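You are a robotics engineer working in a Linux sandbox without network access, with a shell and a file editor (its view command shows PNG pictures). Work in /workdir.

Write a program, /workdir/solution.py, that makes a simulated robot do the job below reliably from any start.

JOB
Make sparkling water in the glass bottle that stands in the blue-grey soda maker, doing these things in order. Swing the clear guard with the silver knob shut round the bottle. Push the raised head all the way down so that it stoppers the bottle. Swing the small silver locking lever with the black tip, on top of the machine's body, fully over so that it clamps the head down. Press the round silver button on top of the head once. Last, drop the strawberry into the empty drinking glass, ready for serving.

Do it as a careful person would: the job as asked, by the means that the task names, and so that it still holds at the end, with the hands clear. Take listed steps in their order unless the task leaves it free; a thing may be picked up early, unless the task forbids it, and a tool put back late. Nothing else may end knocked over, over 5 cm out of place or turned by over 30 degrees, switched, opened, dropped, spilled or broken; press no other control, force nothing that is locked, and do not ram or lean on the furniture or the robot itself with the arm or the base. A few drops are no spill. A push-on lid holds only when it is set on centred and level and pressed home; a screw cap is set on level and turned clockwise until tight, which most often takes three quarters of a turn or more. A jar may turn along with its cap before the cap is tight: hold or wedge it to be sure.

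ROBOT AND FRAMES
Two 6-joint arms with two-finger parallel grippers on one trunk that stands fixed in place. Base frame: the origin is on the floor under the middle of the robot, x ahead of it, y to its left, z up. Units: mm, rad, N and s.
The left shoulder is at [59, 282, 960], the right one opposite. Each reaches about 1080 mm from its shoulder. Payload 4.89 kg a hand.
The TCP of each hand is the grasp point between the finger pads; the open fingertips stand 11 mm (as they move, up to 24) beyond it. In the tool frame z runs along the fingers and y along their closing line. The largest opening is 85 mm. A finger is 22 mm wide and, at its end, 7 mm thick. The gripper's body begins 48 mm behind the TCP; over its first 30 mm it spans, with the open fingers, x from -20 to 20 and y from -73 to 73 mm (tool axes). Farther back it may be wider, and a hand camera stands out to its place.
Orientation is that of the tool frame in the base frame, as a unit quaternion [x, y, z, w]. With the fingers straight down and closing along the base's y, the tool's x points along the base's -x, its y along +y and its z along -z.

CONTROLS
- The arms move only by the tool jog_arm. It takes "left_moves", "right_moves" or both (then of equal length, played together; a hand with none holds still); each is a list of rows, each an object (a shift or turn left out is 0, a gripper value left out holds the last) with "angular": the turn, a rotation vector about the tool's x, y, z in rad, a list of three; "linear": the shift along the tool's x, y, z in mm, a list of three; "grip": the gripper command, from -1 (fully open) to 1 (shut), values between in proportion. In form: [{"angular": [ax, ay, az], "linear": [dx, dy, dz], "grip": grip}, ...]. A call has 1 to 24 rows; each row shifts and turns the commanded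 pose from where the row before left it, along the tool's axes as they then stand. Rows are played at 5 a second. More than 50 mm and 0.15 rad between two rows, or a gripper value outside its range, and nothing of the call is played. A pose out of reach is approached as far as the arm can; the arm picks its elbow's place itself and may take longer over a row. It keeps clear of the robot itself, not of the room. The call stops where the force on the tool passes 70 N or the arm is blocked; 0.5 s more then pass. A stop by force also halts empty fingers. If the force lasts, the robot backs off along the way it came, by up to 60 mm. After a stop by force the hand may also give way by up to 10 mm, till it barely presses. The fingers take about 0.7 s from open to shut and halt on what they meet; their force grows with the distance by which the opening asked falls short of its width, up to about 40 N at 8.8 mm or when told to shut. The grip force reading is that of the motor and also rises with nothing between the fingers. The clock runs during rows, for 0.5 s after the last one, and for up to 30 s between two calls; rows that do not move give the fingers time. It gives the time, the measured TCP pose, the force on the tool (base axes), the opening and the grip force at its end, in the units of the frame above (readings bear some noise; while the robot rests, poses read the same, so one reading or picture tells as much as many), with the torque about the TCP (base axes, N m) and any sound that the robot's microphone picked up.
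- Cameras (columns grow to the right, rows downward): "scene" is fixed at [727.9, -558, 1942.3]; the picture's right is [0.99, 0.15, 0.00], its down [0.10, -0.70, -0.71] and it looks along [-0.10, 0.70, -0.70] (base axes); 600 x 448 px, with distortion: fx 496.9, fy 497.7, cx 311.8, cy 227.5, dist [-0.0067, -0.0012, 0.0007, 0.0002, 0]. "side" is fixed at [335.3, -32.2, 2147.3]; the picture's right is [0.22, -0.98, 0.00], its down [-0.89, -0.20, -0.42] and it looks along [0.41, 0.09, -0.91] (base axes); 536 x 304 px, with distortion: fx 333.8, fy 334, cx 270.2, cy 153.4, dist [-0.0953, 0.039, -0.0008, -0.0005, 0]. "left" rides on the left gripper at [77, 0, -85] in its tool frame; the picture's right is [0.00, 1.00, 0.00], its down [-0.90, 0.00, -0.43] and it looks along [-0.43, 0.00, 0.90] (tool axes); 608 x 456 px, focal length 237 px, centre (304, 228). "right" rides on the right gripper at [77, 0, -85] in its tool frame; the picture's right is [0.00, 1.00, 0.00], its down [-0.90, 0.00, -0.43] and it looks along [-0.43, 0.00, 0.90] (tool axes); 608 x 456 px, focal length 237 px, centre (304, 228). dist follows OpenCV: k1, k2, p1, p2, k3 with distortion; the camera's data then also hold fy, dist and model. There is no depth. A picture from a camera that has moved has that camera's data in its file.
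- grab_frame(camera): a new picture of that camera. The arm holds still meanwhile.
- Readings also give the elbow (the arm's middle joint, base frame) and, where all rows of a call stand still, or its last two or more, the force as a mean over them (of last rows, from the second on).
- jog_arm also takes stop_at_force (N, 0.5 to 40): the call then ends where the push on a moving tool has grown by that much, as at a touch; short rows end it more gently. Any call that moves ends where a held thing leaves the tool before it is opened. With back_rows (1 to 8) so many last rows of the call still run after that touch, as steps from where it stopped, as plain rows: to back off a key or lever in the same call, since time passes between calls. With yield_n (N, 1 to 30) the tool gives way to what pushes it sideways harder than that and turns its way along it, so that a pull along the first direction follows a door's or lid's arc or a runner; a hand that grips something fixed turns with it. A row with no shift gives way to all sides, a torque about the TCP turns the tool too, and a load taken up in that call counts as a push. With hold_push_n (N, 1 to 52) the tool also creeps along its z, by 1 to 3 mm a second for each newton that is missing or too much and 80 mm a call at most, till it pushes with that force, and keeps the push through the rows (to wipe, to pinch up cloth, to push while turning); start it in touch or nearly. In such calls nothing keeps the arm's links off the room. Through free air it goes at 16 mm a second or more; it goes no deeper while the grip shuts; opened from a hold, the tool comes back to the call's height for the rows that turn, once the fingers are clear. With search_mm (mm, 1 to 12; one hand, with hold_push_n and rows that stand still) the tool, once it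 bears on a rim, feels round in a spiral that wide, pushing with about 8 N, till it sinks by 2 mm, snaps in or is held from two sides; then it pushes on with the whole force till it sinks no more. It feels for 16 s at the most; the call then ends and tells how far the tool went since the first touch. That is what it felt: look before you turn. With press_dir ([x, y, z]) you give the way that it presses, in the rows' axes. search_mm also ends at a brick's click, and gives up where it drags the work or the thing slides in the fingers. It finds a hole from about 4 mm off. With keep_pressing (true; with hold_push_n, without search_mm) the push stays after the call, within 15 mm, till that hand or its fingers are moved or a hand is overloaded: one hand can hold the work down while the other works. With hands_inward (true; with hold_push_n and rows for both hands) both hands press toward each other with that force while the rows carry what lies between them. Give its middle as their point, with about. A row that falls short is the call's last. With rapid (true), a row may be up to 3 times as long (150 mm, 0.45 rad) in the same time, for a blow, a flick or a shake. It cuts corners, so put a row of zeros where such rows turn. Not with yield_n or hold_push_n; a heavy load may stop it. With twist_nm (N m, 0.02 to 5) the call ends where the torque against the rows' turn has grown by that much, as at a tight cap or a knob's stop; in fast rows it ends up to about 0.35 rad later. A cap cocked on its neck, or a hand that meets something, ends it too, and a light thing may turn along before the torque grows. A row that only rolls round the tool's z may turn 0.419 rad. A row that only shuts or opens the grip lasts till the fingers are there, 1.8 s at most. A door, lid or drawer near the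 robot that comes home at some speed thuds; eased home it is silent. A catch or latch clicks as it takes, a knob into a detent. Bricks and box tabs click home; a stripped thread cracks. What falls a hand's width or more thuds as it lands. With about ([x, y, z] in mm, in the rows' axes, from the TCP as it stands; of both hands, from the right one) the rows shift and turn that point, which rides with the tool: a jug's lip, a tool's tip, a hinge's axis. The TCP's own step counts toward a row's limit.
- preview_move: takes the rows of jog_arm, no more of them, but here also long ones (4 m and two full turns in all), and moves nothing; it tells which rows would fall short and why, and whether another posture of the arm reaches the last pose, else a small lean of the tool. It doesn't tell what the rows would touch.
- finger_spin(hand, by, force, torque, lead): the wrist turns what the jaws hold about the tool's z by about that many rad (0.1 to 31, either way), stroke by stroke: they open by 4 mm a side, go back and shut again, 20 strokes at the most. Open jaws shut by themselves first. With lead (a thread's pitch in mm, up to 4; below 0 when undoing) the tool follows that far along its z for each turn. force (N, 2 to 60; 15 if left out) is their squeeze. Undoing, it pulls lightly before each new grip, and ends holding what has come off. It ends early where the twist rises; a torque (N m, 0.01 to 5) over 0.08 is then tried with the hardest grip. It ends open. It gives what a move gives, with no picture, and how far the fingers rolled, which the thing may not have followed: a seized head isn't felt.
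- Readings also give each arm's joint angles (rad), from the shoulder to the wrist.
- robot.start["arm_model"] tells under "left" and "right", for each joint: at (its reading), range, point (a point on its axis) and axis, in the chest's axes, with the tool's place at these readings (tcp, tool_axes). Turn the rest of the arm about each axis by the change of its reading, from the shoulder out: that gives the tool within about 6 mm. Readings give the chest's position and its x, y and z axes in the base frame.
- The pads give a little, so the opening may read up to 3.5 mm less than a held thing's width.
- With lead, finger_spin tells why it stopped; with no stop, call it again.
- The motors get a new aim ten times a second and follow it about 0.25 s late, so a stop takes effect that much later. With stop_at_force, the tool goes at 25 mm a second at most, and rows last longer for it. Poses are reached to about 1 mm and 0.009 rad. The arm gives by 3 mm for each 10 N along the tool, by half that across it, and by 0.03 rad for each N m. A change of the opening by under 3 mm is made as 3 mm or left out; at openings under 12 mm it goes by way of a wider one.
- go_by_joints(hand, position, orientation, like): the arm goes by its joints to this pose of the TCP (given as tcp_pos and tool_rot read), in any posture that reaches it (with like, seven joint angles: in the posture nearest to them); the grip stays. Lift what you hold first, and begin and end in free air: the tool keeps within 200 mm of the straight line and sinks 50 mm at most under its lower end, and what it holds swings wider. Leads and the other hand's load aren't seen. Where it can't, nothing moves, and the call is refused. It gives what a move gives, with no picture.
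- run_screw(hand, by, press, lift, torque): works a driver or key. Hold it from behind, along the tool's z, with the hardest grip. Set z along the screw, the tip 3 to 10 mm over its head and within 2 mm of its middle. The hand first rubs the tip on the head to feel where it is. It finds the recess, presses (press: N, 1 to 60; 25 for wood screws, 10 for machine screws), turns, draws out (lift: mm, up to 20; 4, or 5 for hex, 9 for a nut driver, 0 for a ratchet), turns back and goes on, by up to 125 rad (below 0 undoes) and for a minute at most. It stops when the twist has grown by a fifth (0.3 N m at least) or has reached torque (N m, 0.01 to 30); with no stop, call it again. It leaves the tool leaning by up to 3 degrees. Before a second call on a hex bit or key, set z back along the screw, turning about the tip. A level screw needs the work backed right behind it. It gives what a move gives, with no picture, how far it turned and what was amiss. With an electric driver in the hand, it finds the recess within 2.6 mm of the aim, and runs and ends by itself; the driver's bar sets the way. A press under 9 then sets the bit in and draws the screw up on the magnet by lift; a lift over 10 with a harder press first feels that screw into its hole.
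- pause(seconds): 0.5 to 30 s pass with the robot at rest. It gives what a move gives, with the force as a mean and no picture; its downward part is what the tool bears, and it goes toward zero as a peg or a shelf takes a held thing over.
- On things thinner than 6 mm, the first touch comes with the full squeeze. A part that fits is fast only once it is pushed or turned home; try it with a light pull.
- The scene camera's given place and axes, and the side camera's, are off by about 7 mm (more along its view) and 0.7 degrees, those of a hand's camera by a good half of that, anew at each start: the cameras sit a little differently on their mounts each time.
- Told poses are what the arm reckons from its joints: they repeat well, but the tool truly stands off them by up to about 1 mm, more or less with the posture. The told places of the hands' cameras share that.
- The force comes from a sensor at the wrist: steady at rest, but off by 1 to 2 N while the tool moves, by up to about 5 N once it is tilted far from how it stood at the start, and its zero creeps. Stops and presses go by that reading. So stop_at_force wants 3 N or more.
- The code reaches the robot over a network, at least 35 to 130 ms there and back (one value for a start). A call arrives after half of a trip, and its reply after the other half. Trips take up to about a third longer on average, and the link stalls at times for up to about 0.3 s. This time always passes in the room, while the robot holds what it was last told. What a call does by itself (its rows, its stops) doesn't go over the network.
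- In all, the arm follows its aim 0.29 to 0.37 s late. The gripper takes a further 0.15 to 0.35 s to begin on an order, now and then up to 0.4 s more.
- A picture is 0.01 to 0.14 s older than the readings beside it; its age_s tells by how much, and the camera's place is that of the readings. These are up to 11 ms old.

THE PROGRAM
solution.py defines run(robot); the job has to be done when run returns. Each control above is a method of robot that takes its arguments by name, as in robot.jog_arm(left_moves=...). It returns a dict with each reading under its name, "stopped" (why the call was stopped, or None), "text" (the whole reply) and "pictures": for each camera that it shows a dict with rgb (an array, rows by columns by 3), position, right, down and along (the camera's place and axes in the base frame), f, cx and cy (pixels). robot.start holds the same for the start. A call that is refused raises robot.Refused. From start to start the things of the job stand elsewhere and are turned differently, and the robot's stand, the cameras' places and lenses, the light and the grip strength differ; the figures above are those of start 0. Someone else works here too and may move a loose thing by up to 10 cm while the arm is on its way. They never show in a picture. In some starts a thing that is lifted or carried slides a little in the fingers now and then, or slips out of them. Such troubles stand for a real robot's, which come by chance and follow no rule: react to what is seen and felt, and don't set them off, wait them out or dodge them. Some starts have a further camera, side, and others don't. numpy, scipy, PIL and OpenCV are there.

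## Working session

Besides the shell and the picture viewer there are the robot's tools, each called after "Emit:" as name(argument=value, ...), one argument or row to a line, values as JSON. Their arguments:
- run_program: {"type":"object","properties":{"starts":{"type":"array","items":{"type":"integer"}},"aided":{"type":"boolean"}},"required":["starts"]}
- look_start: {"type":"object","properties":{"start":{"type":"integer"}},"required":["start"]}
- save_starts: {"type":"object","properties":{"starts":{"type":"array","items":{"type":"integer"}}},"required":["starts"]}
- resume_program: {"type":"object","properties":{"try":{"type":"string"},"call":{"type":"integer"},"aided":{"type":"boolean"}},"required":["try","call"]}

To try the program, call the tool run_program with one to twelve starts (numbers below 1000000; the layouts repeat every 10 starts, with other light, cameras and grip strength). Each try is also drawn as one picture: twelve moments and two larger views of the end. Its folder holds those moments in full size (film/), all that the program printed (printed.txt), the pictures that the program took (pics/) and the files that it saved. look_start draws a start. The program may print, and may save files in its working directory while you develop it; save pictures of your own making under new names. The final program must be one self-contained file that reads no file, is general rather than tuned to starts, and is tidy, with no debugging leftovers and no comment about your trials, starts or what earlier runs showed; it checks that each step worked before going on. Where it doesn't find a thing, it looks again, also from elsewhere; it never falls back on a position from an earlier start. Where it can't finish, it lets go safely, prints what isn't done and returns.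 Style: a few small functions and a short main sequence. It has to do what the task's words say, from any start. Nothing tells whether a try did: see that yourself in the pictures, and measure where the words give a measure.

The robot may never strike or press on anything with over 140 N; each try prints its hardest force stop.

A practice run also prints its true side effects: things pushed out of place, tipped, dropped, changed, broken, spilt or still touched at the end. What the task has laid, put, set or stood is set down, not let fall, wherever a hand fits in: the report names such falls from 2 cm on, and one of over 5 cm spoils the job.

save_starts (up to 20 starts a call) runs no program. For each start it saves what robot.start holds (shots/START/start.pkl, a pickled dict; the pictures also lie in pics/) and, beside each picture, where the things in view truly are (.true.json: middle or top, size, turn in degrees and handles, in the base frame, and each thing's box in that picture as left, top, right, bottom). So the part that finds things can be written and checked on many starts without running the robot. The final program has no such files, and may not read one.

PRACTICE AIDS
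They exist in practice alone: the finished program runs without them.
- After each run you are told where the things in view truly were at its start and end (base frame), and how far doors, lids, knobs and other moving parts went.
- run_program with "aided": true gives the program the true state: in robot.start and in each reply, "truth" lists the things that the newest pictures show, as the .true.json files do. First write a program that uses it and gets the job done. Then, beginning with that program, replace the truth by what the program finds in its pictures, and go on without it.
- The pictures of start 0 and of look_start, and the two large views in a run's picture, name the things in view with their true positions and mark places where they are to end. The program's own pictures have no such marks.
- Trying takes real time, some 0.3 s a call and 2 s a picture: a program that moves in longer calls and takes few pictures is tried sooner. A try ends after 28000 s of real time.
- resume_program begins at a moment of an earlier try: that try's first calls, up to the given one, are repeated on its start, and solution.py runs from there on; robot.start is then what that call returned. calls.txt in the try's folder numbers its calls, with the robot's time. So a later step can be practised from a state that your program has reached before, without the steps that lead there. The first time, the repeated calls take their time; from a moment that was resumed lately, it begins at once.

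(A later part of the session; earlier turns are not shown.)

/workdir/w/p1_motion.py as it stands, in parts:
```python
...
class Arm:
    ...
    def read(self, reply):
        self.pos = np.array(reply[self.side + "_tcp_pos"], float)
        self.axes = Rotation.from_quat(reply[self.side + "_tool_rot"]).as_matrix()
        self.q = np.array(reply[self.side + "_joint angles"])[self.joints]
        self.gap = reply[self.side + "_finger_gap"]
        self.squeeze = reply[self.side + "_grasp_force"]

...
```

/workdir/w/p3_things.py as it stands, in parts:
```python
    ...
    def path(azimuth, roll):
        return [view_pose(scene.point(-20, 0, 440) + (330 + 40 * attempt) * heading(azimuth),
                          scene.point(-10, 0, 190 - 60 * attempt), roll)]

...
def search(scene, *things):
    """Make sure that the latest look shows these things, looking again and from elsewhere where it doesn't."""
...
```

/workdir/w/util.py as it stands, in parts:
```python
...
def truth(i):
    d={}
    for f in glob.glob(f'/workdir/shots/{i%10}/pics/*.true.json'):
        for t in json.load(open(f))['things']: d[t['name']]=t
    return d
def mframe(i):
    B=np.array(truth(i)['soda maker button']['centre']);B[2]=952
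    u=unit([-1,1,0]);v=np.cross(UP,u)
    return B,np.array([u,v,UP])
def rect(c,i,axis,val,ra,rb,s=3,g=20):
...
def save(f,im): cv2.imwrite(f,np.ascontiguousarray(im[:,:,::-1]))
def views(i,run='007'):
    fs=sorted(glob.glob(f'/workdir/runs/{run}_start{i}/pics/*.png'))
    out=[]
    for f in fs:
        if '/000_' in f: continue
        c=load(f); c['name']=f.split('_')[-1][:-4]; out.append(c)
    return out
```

Emit:
run_program(
  starts=[50,51,52,53,54,55,56,57,58,59],
)

```text
start 50: the program ran to its end; ended at 184 s after 110 calls; force stops 0; side effects: none; picture: runs/020_start50/film.png
truly, at the start (base frame, mm): soda maker guard middle [713.0, 155.0, 1073.0], turned to 90.0 degrees (shut 0.0, open 120.0); soda maker head middle [781.0, 11.0, 1349.0], slid to 153.7 (shut 0.0, open 155.0); soda maker head lock middle [786.0, -88.0, 1231.0], turned to 90.0 degrees (shut 0.0, open 90.0); soda maker button middle [771.0, 21.0, 1377.0], slid to -0.0 (shut 0.0, open 2.0); strawberry middle [559.0, 24.0, 967.0], turned 152.0 degrees; juice glass middle [696.0, -120.0, 997.0], turned 71.0 degrees; cork middle [735.0, -255.0, 972.0], turned 135.0 degrees; carafe middle [778.0, 14.0, 1056.0], turned -135.0 degrees; soda maker middle [803.0, -11.0, 1186.0], turned -135.0 degrees; paper towel roll middle [469.0, 218.0, 789.0], turned 142.0 degrees
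truly, at the end (base frame, mm): soda maker guard middle [727.0, 34.0, 1073.0], turned to 0.0 degrees (shut 0.0, open 120.0); soda maker head middle [780.0, 12.0, 1196.0], slid to 0.7 (shut 0.0, open 155.0); soda maker head lock middle [785.0, -52.0, 1231.0], turned to 0.0 degrees (shut 0.0, open 90.0); soda maker button middle [770.0, 22.0, 1224.0], slid to -0.0 (shut 0.0, open 2.0); strawberry middle [698.0, -115.0, 976.0], turned 157.0 degrees; juice glass middle [696.0, -119.0, 997.0], turned 71.0 degrees
truly, parts that move: soda maker guard turns from 0 (shut) to 120 (open) degrees: 90 at the start, 0 to 90 on the way, 0 at the end; soda maker head slides from 0 (shut) to 155 (open) mm: 153.7 at the start, -0 to 153.7 on the way, 0.7 at the end; soda maker head lock turns from 0 (shut) to 90 (open) degrees: 90 at the start, -0 to 90 on the way, 0 at the end; soda maker button slides from 0 (shut) to 2 (open) mm: -0 at the start, -0 to 2.4 on the way, -0 at the end

start 51: the program ran to its end; ended at 179 s after 109 calls; force stops 0; side effects: none; picture: runs/020_start51/film.png
truly, at the start (base frame, mm): soda maker guard middle [677.0, 190.0, 1073.0], turned to 90.0 degrees (shut 0.0, open 120.0); soda maker head middle [745.0, 47.0, 1349.0], slid to 153.7 (shut 0.0, open 155.0); soda maker head lock middle [750.0, -53.0, 1231.0], turned to 90.0 degrees (shut 0.0, open 90.0); soda maker button middle [735.0, 57.0, 1377.0], slid to -0.0 (shut 0.0, open 2.0); strawberry middle [499.0, 74.0, 967.0], turned 79.0 degrees; juice glass middle [585.0, -45.0, 997.0], turned -169.0 degrees; cork middle [700.0, -219.0, 972.0], turned 135.0 degrees; carafe middle [742.0, 49.0, 1056.0], turned -135.0 degrees; soda maker middle [767.0, 25.0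, 1186.0], turned -135.0 degrees; paper towel roll middle [433.0, 253.0, 789.0], turned 142.0 degrees
truly, at the end (base frame, mm): soda maker guard middle [693.0, 70.0, 1073.0], turned to 0.0 degrees (shut 0.0, open 120.0); soda maker head middle [746.0, 47.0, 1196.0], slid to 0.7 (shut 0.0, open 155.0); soda maker head lock middle [751.0, -17.0, 1231.0], turned to 0.0 degrees (shut 0.0, open 90.0); soda maker button middle [736.0, 57.0, 1224.0], slid to -0.0 (shut 0.0, open 2.0); strawberry middle [589.0, -47.0, 976.0], turned 78.0 degrees; juice glass middle [585.0, -45.0, 997.0], turned -169.0 degrees
truly, parts that move: soda maker guard turns from 0 (shut) to 120 (open) degrees: 90 at the start, -0 to 90 on the way, 0 at the end; soda maker head slides from 0 (shut) to 155 (open) mm: 153.7 at the start, -0 to 153.7 on the way, 0.7 at the end; soda maker head lock turns from 0 (shut) to 90 (open) degrees: 90 at the start, -0 to 90 on the way, 0 at the end; soda maker button slides from 0 (shut) to 2 (open) mm: -0 at the start, -0 to 2.3 on the way, -0 at the end

start 52: the program ran to its end; ended at 189 s after 110 calls; force stops 0; side effects: none; picture: runs/020_start52/film.png
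truly, at the start (base frame, mm): soda maker guard middle [642.0, 155.0, 1073.0], turned to 90.0 degrees (shut 0.0, open 120.0); soda maker head middle [710.0, 11.0, 1349.0], slid to 153.7 (shut 0.0, open 155.0); soda maker head lock middle [715.0, -88.0, 1231.0], turned to 90.0 degrees (shut 0.0, open 90.0); soda maker button middle [700.0, 21.0, 1377.0], slid to -0.0 (shut 0.0, open 2.0); strawberry middle [436.0, -3.0, 967.0], turned -173.0 degrees; juice glass middle [611.0, -92.0, 997.0], turned 65.0 degrees; cork middle [665.0, -255.0, 972.0], turned 135.0 degrees; carafe middle [707.0, 14.0, 1056.0], turned -135.0 degrees; soda maker middle [732.0, -11.0, 1186.0], turned -135.0 degrees
truly, at the end (base frame, mm): soda maker guard middle [657.0, 34.0, 1073.0], turned to 0.0 degrees (shut 0.0, open 120.0); soda maker head middle [710.0, 11.0, 1196.0], slid to 0.7 (shut 0.0, open 155.0); soda maker head lock middle [715.0, -53.0, 1231.0], turned to 0.0 degrees (shut 0.0, open 90.0); soda maker button middle [700.0, 21.0, 1224.0], slid to -0.0 (shut 0.0, open 2.0); strawberry middle [609.0, -87.0, 976.0], turned -150.0 degrees; juice glass middle [611.0, -92.0, 997.0], turned 65.0 degrees
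truly, parts that move: soda maker guard turns from 0 (shut) to 120 (open) degrees: 90 at the start, -0 to 90 on the way, 0 at the end; soda maker head slides from 0 (shut) to 155 (open) mm: 153.7 at the start, -0 to 153.7 on the way, 0.7 at the end; soda maker head lock turns from 0 (shut) to 90 (open) degrees: 90 at the start, -0 to 90 on the way, 0 at the end; soda maker button slides from 0 (shut) to 2 (open) mm: -0 at the start, -0 to 2.2 on the way, -0 at the end

start 53: the program ran to its end; ended at 227 s after 136 calls; force stops 0; side effects: none; picture: runs/020_start53/film.png
truly, at the start (base frame, mm): soda maker guard middle [642.0, 155.0, 1073.0], turned to 90.0 degrees (shut 0.0, open 120.0); soda maker head middle [710.0, 11.0, 1349.0], slid to 153.7 (shut 0.0, open 155.0); soda maker head lock middle [715.0, -88.0, 1231.0], turned to 90.0 degrees (shut 0.0, open 90.0); soda maker button middle [700.0, 21.0, 1377.0], slid to -0.0 (shut 0.0, open 2.0); strawberry middle [598.0, -21.0, 967.0], turned -74.0 degrees; juice glass middle [464.0, -23.0, 997.0], turned -60.0 degrees; cork middle [665.0, -255.0, 972.0], turned 135.0 degrees; carafe middle [707.0, 14.0, 1056.0], turned -135.0 degrees; soda maker middle [732.0, -11.0, 1186.0], turned -135.0 degrees
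truly, at the end (base frame, mm): soda maker guard middle [657.0, 35.0, 1073.0], turned to 0.0 degrees (shut 0.0, open 120.0); soda maker head middle [710.0, 13.0, 1196.0], slid to 0.7 (shut 0.0, open 155.0); soda maker head lock middle [714.0, -51.0, 1231.0], turned to 0.0 degrees (shut 0.0, open 90.0); soda maker button middle [700.0, 23.0, 1224.0], slid to -0.0 (shut 0.0, open 2.0); strawberry middle [458.0, -23.0, 976.0], turned -79.0 degrees; juice glass middle [464.0, -23.0, 997.0], turned -60.0 degrees
truly, parts that move: soda maker guard turns from 0 (shut) to 120 (open) degrees: 90 at the start, 0 to 90 on the way, 0 at the end; soda maker head slides from 0 (shut) to 155 (open) mm: 153.7 at the start, -0 to 153.7 on the way, 0.7 at the end; soda maker head lock turns from 0 (shut) to 90 (open) degrees: 90 at the start, -0 to 90 on the way, 0 at the end; soda maker button slides from 0 (shut) to 2 (open) mm: -0 at the start, -0 to 2.3 on the way, -0 at the end

start 54: the program ran to its end; ended at 201 s after 111 calls; force stops 0; side effects: none; picture: runs/020_start54/film.png
truly, at the start (base frame, mm): soda maker guard middle [748.0, 190.0, 1073.0], turned to 90.0 degrees (shut 0.0, open 120.0); soda maker head middle [816.0, 47.0, 1349.0], slid to 153.7 (shut 0.0, open 155.0); soda maker head lock middle [821.0, -53.0, 1231.0], turned to 90.0 degrees (shut 0.0, open 90.0); soda maker button middle [806.0, 57.0, 1377.0], slid to -0.0 (shut 0.0, open 2.0); strawberry middle [601.0, 71.0, 967.0], turned 106.0 degrees; juice glass middle [797.0, -114.0, 997.0], turned 87.0 degrees; cork middle [771.0, -219.0, 972.0], turned 135.0 degrees; carafe middle [813.0, 49.0, 1056.0], turned -135.0 degrees; paper towel roll middle [504.0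, 253.0, 789.0], turned 142.0 degrees
truly, at the end (base frame, mm): soda maker guard middle [764.0, 70.0, 1073.0], turned to 0.0 degrees (shut 0.0, open 120.0); soda maker head middle [817.0, 47.0, 1196.0], slid to 0.7 (shut 0.0, open 155.0); soda maker head lock middle [821.0, -17.0, 1231.0], turned to 0.0 degrees (shut 0.0, open 90.0); soda maker button middle [807.0, 57.0, 1224.0], slid to -0.0 (shut 0.0, open 2.0); strawberry middle [804.0, -112.0, 976.0], turned 164.0 degrees; juice glass middle [797.0, -114.0, 997.0], turned 87.0 degrees
truly, parts that move: soda maker guard turns from 0 (shut) to 120 (open) degrees: 90 at the start, 0 to 90 on the way, 0 at the end; soda maker head slides from 0 (shut) to 155 (open) mm: 153.7 at the start, -0 to 153.7 on the way, 0.7 at the end; soda maker head lock turns from 0 (shut) to 90 (open) degrees: 90 at the start, -0 to 90 on the way, 0 at the end; soda maker button slides from 0 (shut) to 2 (open) mm: -0 at the start, -0 to 2.2 on the way, -0 at the end

start 55: the program ran to its end; ended at 249 s after 147 calls; force stops 0; side effects: none; picture: runs/020_start55/film.png
truly, at the start (base frame, mm): soda maker guard middle [677.0, 120.0, 1073.0], turned to 90.0 degrees (shut 0.0, open 120.0); soda maker head middle [745.0, -24.0, 1349.0], slid to 153.7 (shut 0.0, open 155.0); soda maker head lock middle [750.0, -124.0, 1231.0], turned to 90.0 degrees (shut 0.0, open 90.0); soda maker button middle [735.0, -14.0, 1377.0], slid to -0.0 (shut 0.0, open 2.0); strawberry middle [608.0, 58.0, 967.0], turned 154.0 degrees; juice glass middle [684.0, -145.0, 997.0], turned -175.0 degrees; cork middle [700.0, -290.0, 972.0], turned 135.0 degrees; soda maker middle [767.0, -46.0, 1186.0], turned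 -135.0 degrees; carafe middle [742.0, -21.0, 1056.0], turned -135.0 degrees
truly, at the end (base frame, mm): soda maker guard middle [693.0, -1.0, 1073.0], turned to 0.0 degrees (shut 0.0, open 120.0); soda maker head middle [746.0, -24.0, 1196.0], slid to 0.7 (shut 0.0, open 155.0); soda maker head lock middle [750.0, -88.0, 1231.0], turned to 0.0 degrees (shut 0.0, open 90.0); soda maker button middle [736.0, -14.0, 1224.0], slid to -0.0 (shut 0.0, open 2.0); strawberry middle [674.0, -141.0, 979.0], turned -47.0 degrees; juice glass middle [684.0, -145.0, 997.0], turned -175.0 degrees
truly, parts that move: soda maker guard turns from 0 (shut) to 120 (open) degrees: 90 at the start, -0 to 90 on the way, 0 at the end; soda maker head slides from 0 (shut) to 155 (open) mm: 153.7 at the start, -0 to 153.7 on the way, 0.7 at the end; soda maker head lock turns from 0 (shut) to 90 (open) degrees: 90 at the start, -0 to 90 on the way, 0 at the end; soda maker button slides from 0 (shut) to 2 (open) mm: -0 at the start, -0 to 2.2 on the way, -0 at the end

start 56: the program ran to its end; ended at 225 s after 129 calls; force stops 0; side effects: none; picture: runs/020_start56/film.png
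truly, at the start (base frame, mm): soda maker guard middle [607.0, 190.0, 1073.0], turned to 90.0 degrees (shut 0.0, open 120.0); soda maker head middle [675.0, 47.0, 1349.0], slid to 153.7 (shut 0.0, open 155.0); soda maker head lock middle [679.0, -53.0, 1231.0], turned to 90.0 degrees (shut 0.0, open 90.0); soda maker button middle [665.0, 57.0, 1377.0], slid to -0.0 (shut 0.0, open 2.0); strawberry middle [521.0, 169.0, 967.0], turned -166.0 degrees; juice glass middle [695.0, -145.0, 997.0], turned -27.0 degrees; cork middle [629.0, -219.0, 972.0], turned 135.0 degrees; carafe middle [672.0, 49.0, 1056.0], turned -135.0 degrees; soda maker middle [697.0, 25.0, 1186.0], turned -135.0 degrees
truly, at the end (base frame, mm): soda maker guard middle [622.0, 70.0, 1073.0], turned to 0.0 degrees (shut 0.0, open 120.0); soda maker head middle [675.0, 47.0, 1196.0], slid to 0.7 (shut 0.0, open 155.0); soda maker head lock middle [680.0, -17.0, 1231.0], turned to 0.0 degrees (shut 0.0, open 90.0); soda maker button middle [665.0, 57.0, 1224.0], slid to -0.0 (shut 0.0, open 2.0); strawberry middle [699.0, -156.0, 977.0], turned 171.0 degrees; juice glass middle [695.0, -145.0, 997.0], turned -27.0 degrees
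truly, parts that move: soda maker guard turns from 0 (shut) to 120 (open) degrees: 90 at the start, -0 to 90 on the way, 0 at the end; soda maker head slides from 0 (shut) to 155 (open) mm: 153.7 at the start, -0 to 153.7 on the way, 0.7 at the end; soda maker head lock turns from 0 (shut) to 90 (open) degrees: 90 at the start, -0 to 90 on the way, 0 at the end; soda maker button slides from 0 (shut) to 2 (open) mm: -0 at the start, -0 to 2.3 on the way, -0 at the end

start 57: the program ran to its end; ended at 188 s after 108 calls; force stops 0; side effects: none; picture: runs/020_start57/film.png
truly, at the start (base frame, mm): soda maker guard middle [677.0, 120.0, 1073.0], turned to 90.0 degrees (shut 0.0, open 120.0); soda maker head middle [745.0, -24.0, 1349.0], slid to 153.7 (shut 0.0, open 155.0); soda maker head lock middle [750.0, -124.0, 1231.0], turned to 90.0 degrees (shut 0.0, open 90.0); soda maker button middle [735.0, -14.0, 1377.0], slid to -0.0 (shut 0.0, open 2.0); strawberry middle [556.0, -153.0, 967.0], turned -118.0 degrees; juice glass middle [502.0, -57.0, 997.0], turned -126.0 degrees; cork middle [700.0, -290.0, 972.0], turned 135.0 degrees; soda maker middle [767.0, -46.0, 1186.0], turned -135.0 degrees; carafe middle [742.0, -21.0, 1056.0], turned -135.0 degrees
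truly, at the end (base frame, mm): soda maker guard middle [692.0, -1.0, 1073.0], turned to 0.0 degrees (shut 0.0, open 120.0); soda maker head middle [745.0, -24.0, 1196.0], slid to 0.7 (shut 0.0, open 155.0); soda maker head lock middle [750.0, -88.0, 1231.0], turned to 0.0 degrees (shut 0.0, open 90.0); soda maker button middle [735.0, -14.0, 1224.0], slid to -0.0 (shut 0.0, open 2.0); strawberry middle [499.0, -59.0, 978.0], turned -104.0 degrees; juice glass middle [502.0, -57.0, 997.0], turned -126.0 degrees
truly, parts that move: soda maker guard turns from 0 (shut) to 120 (open) degrees: 90 at the start, 0 to 90.1 on the way, 0 at the end; soda maker head slides from 0 (shut) to 155 (open) mm: 153.7 at the start, -0 to 153.7 on the way, 0.7 at the end; soda maker head lock turns from 0 (shut) to 90 (open) degrees: 90 at the start, -0 to 90 on the way, 0 at the end; soda maker button slides from 0 (shut) to 2 (open) mm: -0 at the start, -0 to 2.3 on the way, -0 at the end

start 58: the program ran to its end; ended at 193 s after 110 calls; force stops 0; side effects: none; picture: runs/020_start58/film.png
truly, at the start (base frame, mm): soda maker guard middle [677.0, 120.0, 1073.0], turned to 90.0 degrees (shut 0.0, open 120.0); soda maker head middle [745.0, -24.0, 1349.0], slid to 153.7 (shut 0.0, open 155.0); soda maker head lock middle [750.0, -124.0, 1231.0], turned to 90.0 degrees (shut 0.0, open 90.0); soda maker button middle [735.0, -14.0, 1377.0], slid to -0.0 (shut 0.0, open 2.0); strawberry middle [441.0, 37.0, 967.0], turned 123.0 degrees; juice glass middle [748.0, -218.0, 997.0], turned 60.0 degrees; cork middle [700.0, -290.0, 972.0], turned 135.0 degrees; soda maker middle [767.0, -46.0, 1186.0], turned -135.0 degrees; carafe middle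 [742.0, -21.0, 1056.0], turned -135.0 degrees
truly, at the end (base frame, mm): soda maker guard middle [693.0, -1.0, 1073.0], turned to 0.0 degrees (shut 0.0, open 120.0); soda maker head middle [746.0, -24.0, 1196.0], slid to 0.7 (shut 0.0, open 155.0); soda maker head lock middle [751.0, -88.0, 1231.0], turned to 0.0 degrees (shut 0.0, open 90.0); soda maker button middle [736.0, -14.0, 1224.0], slid to -0.0 (shut 0.0, open 2.0); strawberry middle [745.0, -215.0, 976.0], turned -162.0 degrees; juice glass middle [748.0, -218.0, 997.0], turned 60.0 degrees
truly, parts that move: soda maker guard turns from 0 (shut) to 120 (open) degrees: 90 at the start, -0 to 90.1 on the way, 0 at the end; soda maker head slides from 0 (shut) to 155 (open) mm: 153.7 at the start, -0 to 153.7 on the way, 0.7 at the end; soda maker head lock turns from 0 (shut) to 90 (open) degrees: 90 at the start, -0 to 90 on the way, 0 at the end; soda maker button slides from 0 (shut) to 2 (open) mm: -0 at the start, -0 to 2.4 on the way, -0 at the end

start 59: the program ran to its end; ended at 192 s after 110 calls; force stops 0; side effects: none; picture: runs/020_start59/film.png
truly, at the start (base frame, mm): soda maker guard middle [677.0, 120.0, 1073.0], turned to 90.0 degrees (shut 0.0, open 120.0); soda maker head middle [745.0, -24.0, 1349.0], slid to 153.7 (shut 0.0, open 155.0); soda maker head lock middle [750.0, -124.0, 1231.0], turned to 90.0 degrees (shut 0.0, open 90.0); soda maker button middle [735.0, -14.0, 1377.0], slid to -0.0 (shut 0.0, open 2.0); strawberry middle [570.0, 28.0, 967.0], turned -80.0 degrees; juice glass middle [614.0, -179.0, 997.0], turned -146.0 degrees; cork middle [700.0, -290.0, 972.0], turned 135.0 degrees; soda maker middle [767.0, -46.0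, 1186.0], turned -135.0 degrees; carafe middle [742.0, -21.0, 1056.0], turned -135.0 degrees
truly, at the end (base frame, mm): soda maker guard middle [693.0, -1.0, 1073.0], turned to 0.0 degrees (shut 0.0, open 120.0); soda maker head middle [746.0, -24.0, 1196.0], slid to 0.7 (shut 0.0, open 155.0); soda maker head lock middle [751.0, -88.0, 1231.0], turned to 0.0 degrees (shut 0.0, open 90.0); soda maker button middle [736.0, -14.0, 1224.0], slid to -0.0 (shut 0.0, open 2.0); strawberry middle [611.0, -182.0, 976.0], turned -67.0 degrees; juice glass middle [614.0, -179.0, 997.0], turned -146.0 degrees
truly, parts that move: soda maker guard turns from 0 (shut) to 120 (open) degrees: 90 at the start, -0 to 90 on the way, 0 at the end; soda maker head slides from 0 (shut) to 155 (open) mm: 153.7 at the start, -0 to 153.7 on the way, 0.7 at the end; soda maker head lock turns from 0 (shut) to 90 (open) degrees: 90 at the start, -0 to 90 on the way, 0 at the end; soda maker button slides from 0 (shut) to 2 (open) mm: -0 at the start, -0 to 2.3 on the way, -0 at the end
```

```bash
cd /workdir && mkdir -p w/v1 && cp w/p?_*.py w/v1/ && cat > w/summ.py <<'EOF'
import sys,re,glob
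for d in sorted(glob.glob(f'/workdir/runs/{sys.argv[1]}_*')):
    L=open(d+'/log.txt').read().split('\n');out=[]
    sh=[float(l.split('share')[1]) for l in L if l.startswith('machine')]
    G=[];B=[]
    for l in L:
        if l.startswith('glass'):
            m=re.match(r'glass (None|\[.*?\]) berry (None|\[.*?\])',l)
            f=lambda s:None if s=='None' else tuple(round(float(x)) for x in s[1:-1].split()[:2])
            for A,v in((G,f(m[1])),(B,f(m[2]))):
                if not A or (v is None)!=(A[-1] is None) or (v and abs(v[0]-A[-1][0])+abs(v[1]-A[-1][1])>14): A.append(v)
    sq=[]
    for l in L:
        m=re.search(r'gap ([\d.]+) ([\d.]+)',l)
        if m and 25<float(m[1])<42 and (not sq or abs(float(m[2])-sq[-1][1])>1.5): sq.append((float(m[1]),float(m[2])))
    print(d.split('/')[-1],'share',min(sh),'cam',len(glob.glob(d+'/pics/000_*.png')),[l for l in L if l.startswith('guard')],'lost',sum('left the tool' in l for l in L),open(d+'/printed.txt').read().strip())
    print('   G',G,'\n   B',B,'\n   sq',sq)
EOF
python3 w/summ.py 020
```

```text
020_start50 share 0.47 cam 4 ['guard 90.0 0.52 next 0.14', 'guard 0.0 0.55 next 0.14'] lost 0 
   G [(709, -112), (694, -120)] 
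   B [(562, 31), (555, 23), (708, 35), (705, -47), (700, -117)] 
   sq [(31.6, 8.5)]
020_start51 share 0.5 cam 4 ['guard 91.0 0.47 next 0.14', 'guard 0.0 0.56 next 0.19'] lost 0 
   G [(583, -38)] 
   B [(501, 74), (585, 50), (587, 5), (593, -38)] 
   sq [(31.3, 9.4)]
020_start52 share 0.36 cam 4 ['guard 90.0 0.47 next 0.13', 'guard 0.0 0.51 next 0.13'] lost 0 
   G [(607, -92)] 
   B [(432, -1), (479, -10), (553, -55), (613, -88), (603, -83)] 
   sq [(31.8, 5.2)]
020_start53 share 0.37 cam 4 ['guard 91.0 0.45 next 0.15', 'guard 0.0 0.67 next 0.14'] lost 0 
   G [(468, -20)] 
   B [(601, -21), (596, -86), None, (481, -111), (454, -32), None, (460, -19)] 
   sq [(32.6, 3.7), (31.8, 5.8)]
020_start54 share 0.29 cam 4 ['guard 91.0 0.41 next 0.17', 'guard 0.0 0.56 next 0.24'] lost 0 
   G [(817, -104), (798, -112), None, (798, -114)] 
   B [(588, 62), (600, 74), (798, 6), (817, -61), None, (808, -111)] 
   sq [(32.0, 7.1)]
020_start55 share 0.45 cam 4 ['guard 90.0 0.49 next 0.15', 'guard 0.0 0.51 next 0.18'] lost 1 
   G [(696, -140), (684, -144)] 
   B [(602, 55), (554, 35), (620, 7), (672, -71), None, (668, -141)] 
   sq [(35.3, 4.1), (33.1, 0.0), (31.7, 5.3), (31.3, 3.6), (32.0, 6.6)]
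020_start56 share 0.38 cam 4 ['guard 90.0 0.5 next 0.16', 'guard 0.0 0.72 next 0.13'] lost 0 
   G [(696, -139)] 
   B [(528, 171), (457, 175), None, (702, -162)] 
   sq [(31.6, 9.0)]
020_start57 share 0.4 cam 4 ['guard 90.0 0.49 next 0.16', 'guard 0.0 0.48 next 0.2'] lost 0 
   G [(499, -54)] 
   B [(565, -152), None, (544, -152), (502, -52), (494, -67)] 
   sq [(31.4, 7.6)]
020_start58 share 0.38 cam 4 ['guard 91.0 0.46 next 0.13', 'guard 0.0 0.66 next 0.13'] lost 0 
   G [(756, -216), None, (748, -218)] 
   B [(439, 40), None, (749, -216)] 
   sq [(31.6, 7.4)]
020_start59 share 0.35 cam 4 ['guard 91.0 0.52 next 0.16', 'guard 0.0 0.46 next 0.18'] lost 0 
   G [(616, -188), (613, -176)] 
   B [(569, 26), None, (612, -188)] 
   sq [(30.9, 10.2)]
```

View /workdir/runs/020_start55/film.png

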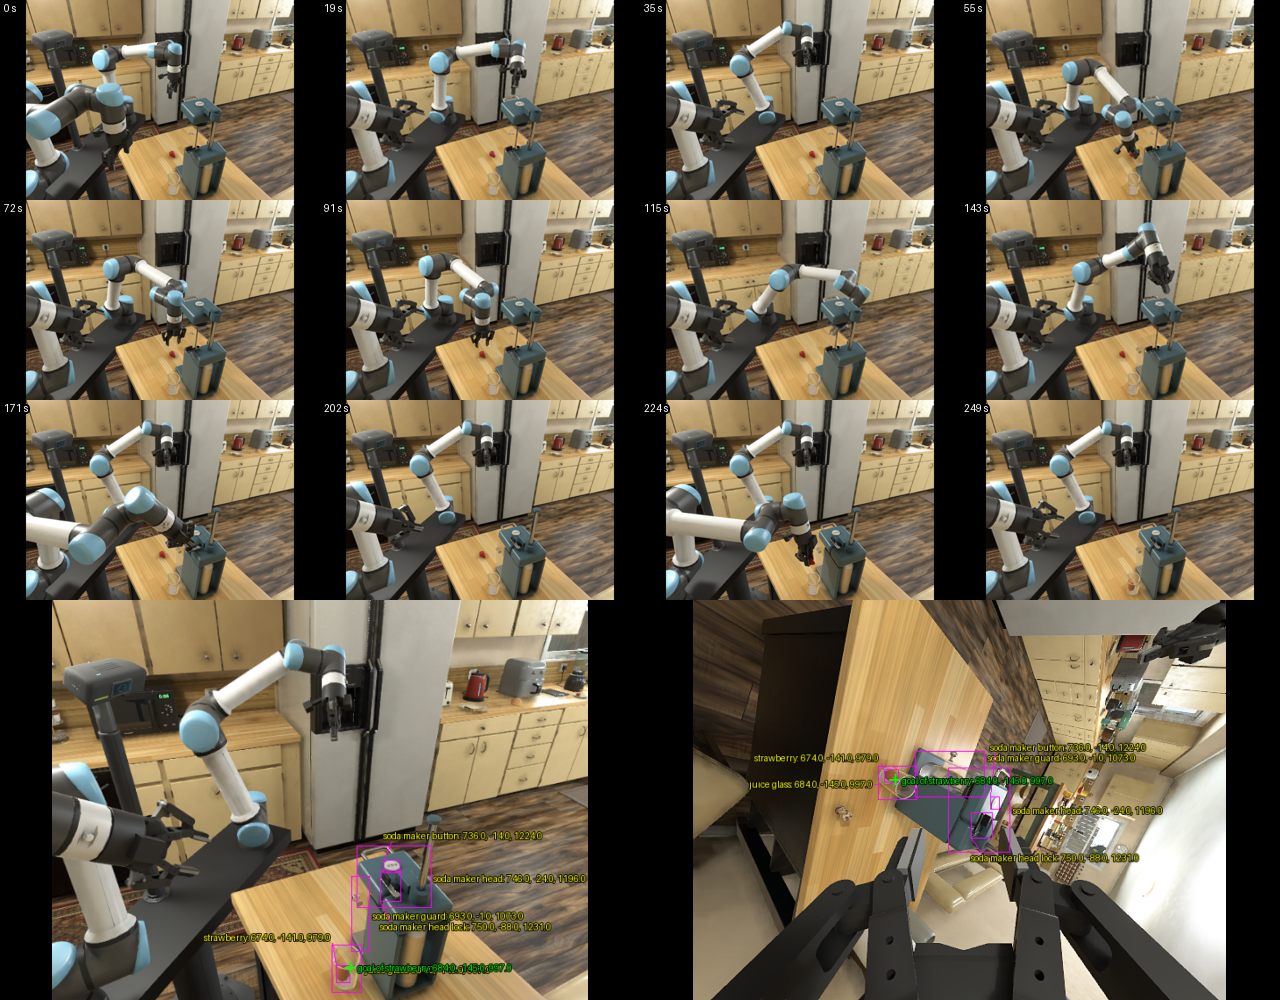

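```bash
cd /workdir && for d in shots/*; do echo -n "$(basename $d):$(ls $d/pics/*.png | wc -l) "; done; echo; for d in runs/00[89]* runs/015*; do echo -n "$(basename $d):$(ls $d/pics/000*.png | wc -l) "; done; echo; grep -n -B12 -A12 "left the tool" runs/020_start55/log.txt | cut -c1-190
```

```text
0:4 1:4 10:4 11:4 12:4 13:4 14:4 15:4 16:4 17:4 18:4 19:4 2:4 3:4 4:4 5:4 6:4 7:4 8:4 9:4 
008_start20:4 008_start25:4 009_start30:4 009_start34:4 009_start35:4 015_start41:4 015_start42:4 015_start43:4 015_start45:4 015_start46:4 015_start47:4 
32-choose left [4.19 0.25] room 13
33-  t 40.2 l [ 458.9  310.3 1386.4] F [0.4, 1.7, 1.2] gap 54.4 0.0
34-way left shift 180.0 [-120. -120.   60.] rows 30
35-  t 46.1 l [ 512.4   90.1 1185.9] F [-0.3, -0.2, 0.0] gap 54.4 0.0
36-  t 48.0 l [ 592.7   36.5 1065.1] F [0.2, 0.4, 1.0] gap 54.4 0.0
37-machine [735.18 -16.18 952.29 135.02] share 0.62
38-peak 0.83 next 0.32 [0.67 0.9  0.   0.4 ]
39-peak 0.83 next 0.25 [0.79 0.84 0.81 0.07]
40-glass [ 683.5  -143.5   952.29] berry [606.2   56.72 952.29] 159
41-  t 52.2 l [ 599.4   46.6 1014.9] F [0.5, 0.3, 0.8] gap 54.4 0.2
42-  t 54.7 l [605.1  53.1 981.5] F [0.5, 0.4, 1.0] gap 54.4 0.1
43-  t 55.9 l [604.8  53.1 982.4] F [0.4, 0.2, 3.5] gap 35.3 4.1
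44:  t 57.1 l [ 602.1   49.4 1000.1] F [0.3, -0.1, 0.7] gap 33.1 0.0 stopped in row 4 (left hand): the held thing left the tool; the commanded pose is now the measured one
45-  t 58.4 l [ 602.1   49.3 1000.1] F [0.5, 0.2, 0.6] gap 48.2 0.1
46-  t 59.9 l [ 592.9   34.6 1067.9] F [0.6, 0.1, 0.1] gap 48.2 0.0
47-machine [735.52 -16.24 952.29 134.81] share 0.59
48-peak 0.82 next 0.33 [0.57 0.92 0.   0.38]
49-peak 0.83 next 0.27 [0.8  0.83 0.81 0.09]
50-glass [ 683.5  -145.    952.29] berry [606.98  56.16 952.29] 159
51-choose left [8.54 0.  ] room 7
52-  t 63.9 l [ 593.7   34.2 1067.7] F [0.0, 0.3, 0.4] gap 54.4 0.0
53-way left shift 216.33307652783935 [-180. -120.    0.] rows 31
54-  t 69.8 l [ 544.7    1.8 1065. ] F [-0.3, -0.6, 0.2] gap 54.4 0.0
55-  t 71.9 l [ 607.1   56.8 1065.2] F [-0.1, -0.4, -0.1] gap 54.4 0.0
56-machine [734.89 -15.01 952.29 134.78] share 0.61
```

Emit:
save_starts(
  starts=[101,232,363,494,1005,2016,3027,4038,50049,60050,123451,234562,345673,456784,567895,678906,789017,890128,901239,999990],
)

```text
shots/101: start.pkl, pics/000_scene.true.json, pics/000_right.true.json, pics/000_left.true.json, pics/000_side.true.json
shots/232: start.pkl, pics/000_scene.true.json, pics/000_right.true.json, pics/000_left.true.json, pics/000_side.true.json
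shots/363: start.pkl, pics/000_scene.true.json, pics/000_right.true.json, pics/000_left.true.json, pics/000_side.true.json
shots/494: start.pkl, pics/000_scene.true.json, pics/000_right.true.json, pics/000_left.true.json, pics/000_side.true.json
shots/1005: start.pkl, pics/000_scene.true.json, pics/000_right.true.json, pics/000_left.true.json, pics/000_side.true.json
shots/2016: start.pkl, pics/000_scene.true.json, pics/000_right.true.json, pics/000_left.true.json, pics/000_side.true.json
shots/3027: start.pkl, pics/000_scene.true.json, pics/000_right.true.json, pics/000_left.true.json, pics/000_side.true.json
shots/4038: start.pkl, pics/000_scene.true.json, pics/000_right.true.json, pics/000_left.true.json, pics/000_side.true.json
shots/50049: start.pkl, pics/000_scene.true.json, pics/000_right.true.json, pics/000_left.true.json, pics/000_side.true.json
shots/60050: start.pkl, pics/000_scene.true.json, pics/000_right.true.json, pics/000_left.true.json, pics/000_side.true.json
shots/123451: start.pkl, pics/000_scene.true.json, pics/000_right.true.json, pics/000_left.true.json, pics/000_side.true.json
shots/234562: start.pkl, pics/000_scene.true.json, pics/000_right.true.json, pics/000_left.true.json, pics/000_side.true.json
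shots/345673: start.pkl, pics/000_scene.true.json, pics/000_right.true.json, pics/000_left.true.json, pics/000_side.true.json
shots/456784: start.pkl, pics/000_scene.true.json, pics/000_right.true.json, pics/000_left.true.json, pics/000_side.true.json
shots/567895: start.pkl, pics/000_scene.true.json, pics/000_right.true.json, pics/000_left.true.json, pics/000_side.true.json
shots/678906: start.pkl, pics/000_scene.true.json, pics/000_right.true.json, pics/000_left.true.json, pics/000_side.true.json
shots/789017: start.pkl, pics/000_scene.true.json, pics/000_right.true.json, pics/000_left.true.json, pics/000_side.true.json
shots/890128: start.pkl, pics/000_scene.true.json, pics/000_right.true.json, pics/000_left.true.json, pics/000_side.true.json
shots/901239: start.pkl, pics/000_scene.true.json, pics/000_right.true.json, pics/000_left.true.json, pics/000_side.true.json
shots/999990: start.pkl, pics/000_scene.true.json, pics/000_right.true.json, pics/000_left.true.json, pics/000_side.true.json
```

```bash
cd /workdir && cat > w/t23.py <<'EOF'
import sys; sys.path.insert(0,'w')
from util import *
c=[v for v in views(5) if v['name']=='scene'][-1]
im=rect(c,5,2,0,(-500,300),(-300,600),s=1,g=100)
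for i in range(10):
    B,A=mframe(i);T=truth(i)
    for n,col,r in(('strawberry',(255,0,0),19),('juice glass',(0,0,255),32),('cork',(0,160,0),12)):
        if n not in T: continue
        p=A@(np.array(T[n]['centre'])-B);u=(int(p[0]+500),int(600-p[1]));cv2.circle(im,u,r,col,1);cv2.putText(im,str(i),(u[0]-4,u[1]+4),0,.45,col,1)
    print(i,'robot',(A@(np.array([0,0,952])-B)).round())
cv2.rectangle(im,(355,535),(555,665),(255,255,255),1);cv2.circle(im,(550,664),146,(255,255,255),1)
save('w/o.png',im)
EOF
python3 w/t23.py
```

```text
0 robot [530. 560.   0.]
1 robot [479. 560.   0.]
2 robot [480. 510.   0.]
3 robot [480. 510.   0.]
4 robot [530. 610.   0.]
5 robot [530. 510.   0.]
6 robot [430. 511.   0.]
7 robot [530. 510.   0.]
8 robot [530. 510.   0.]
9 robot [530. 510.   0.]
```

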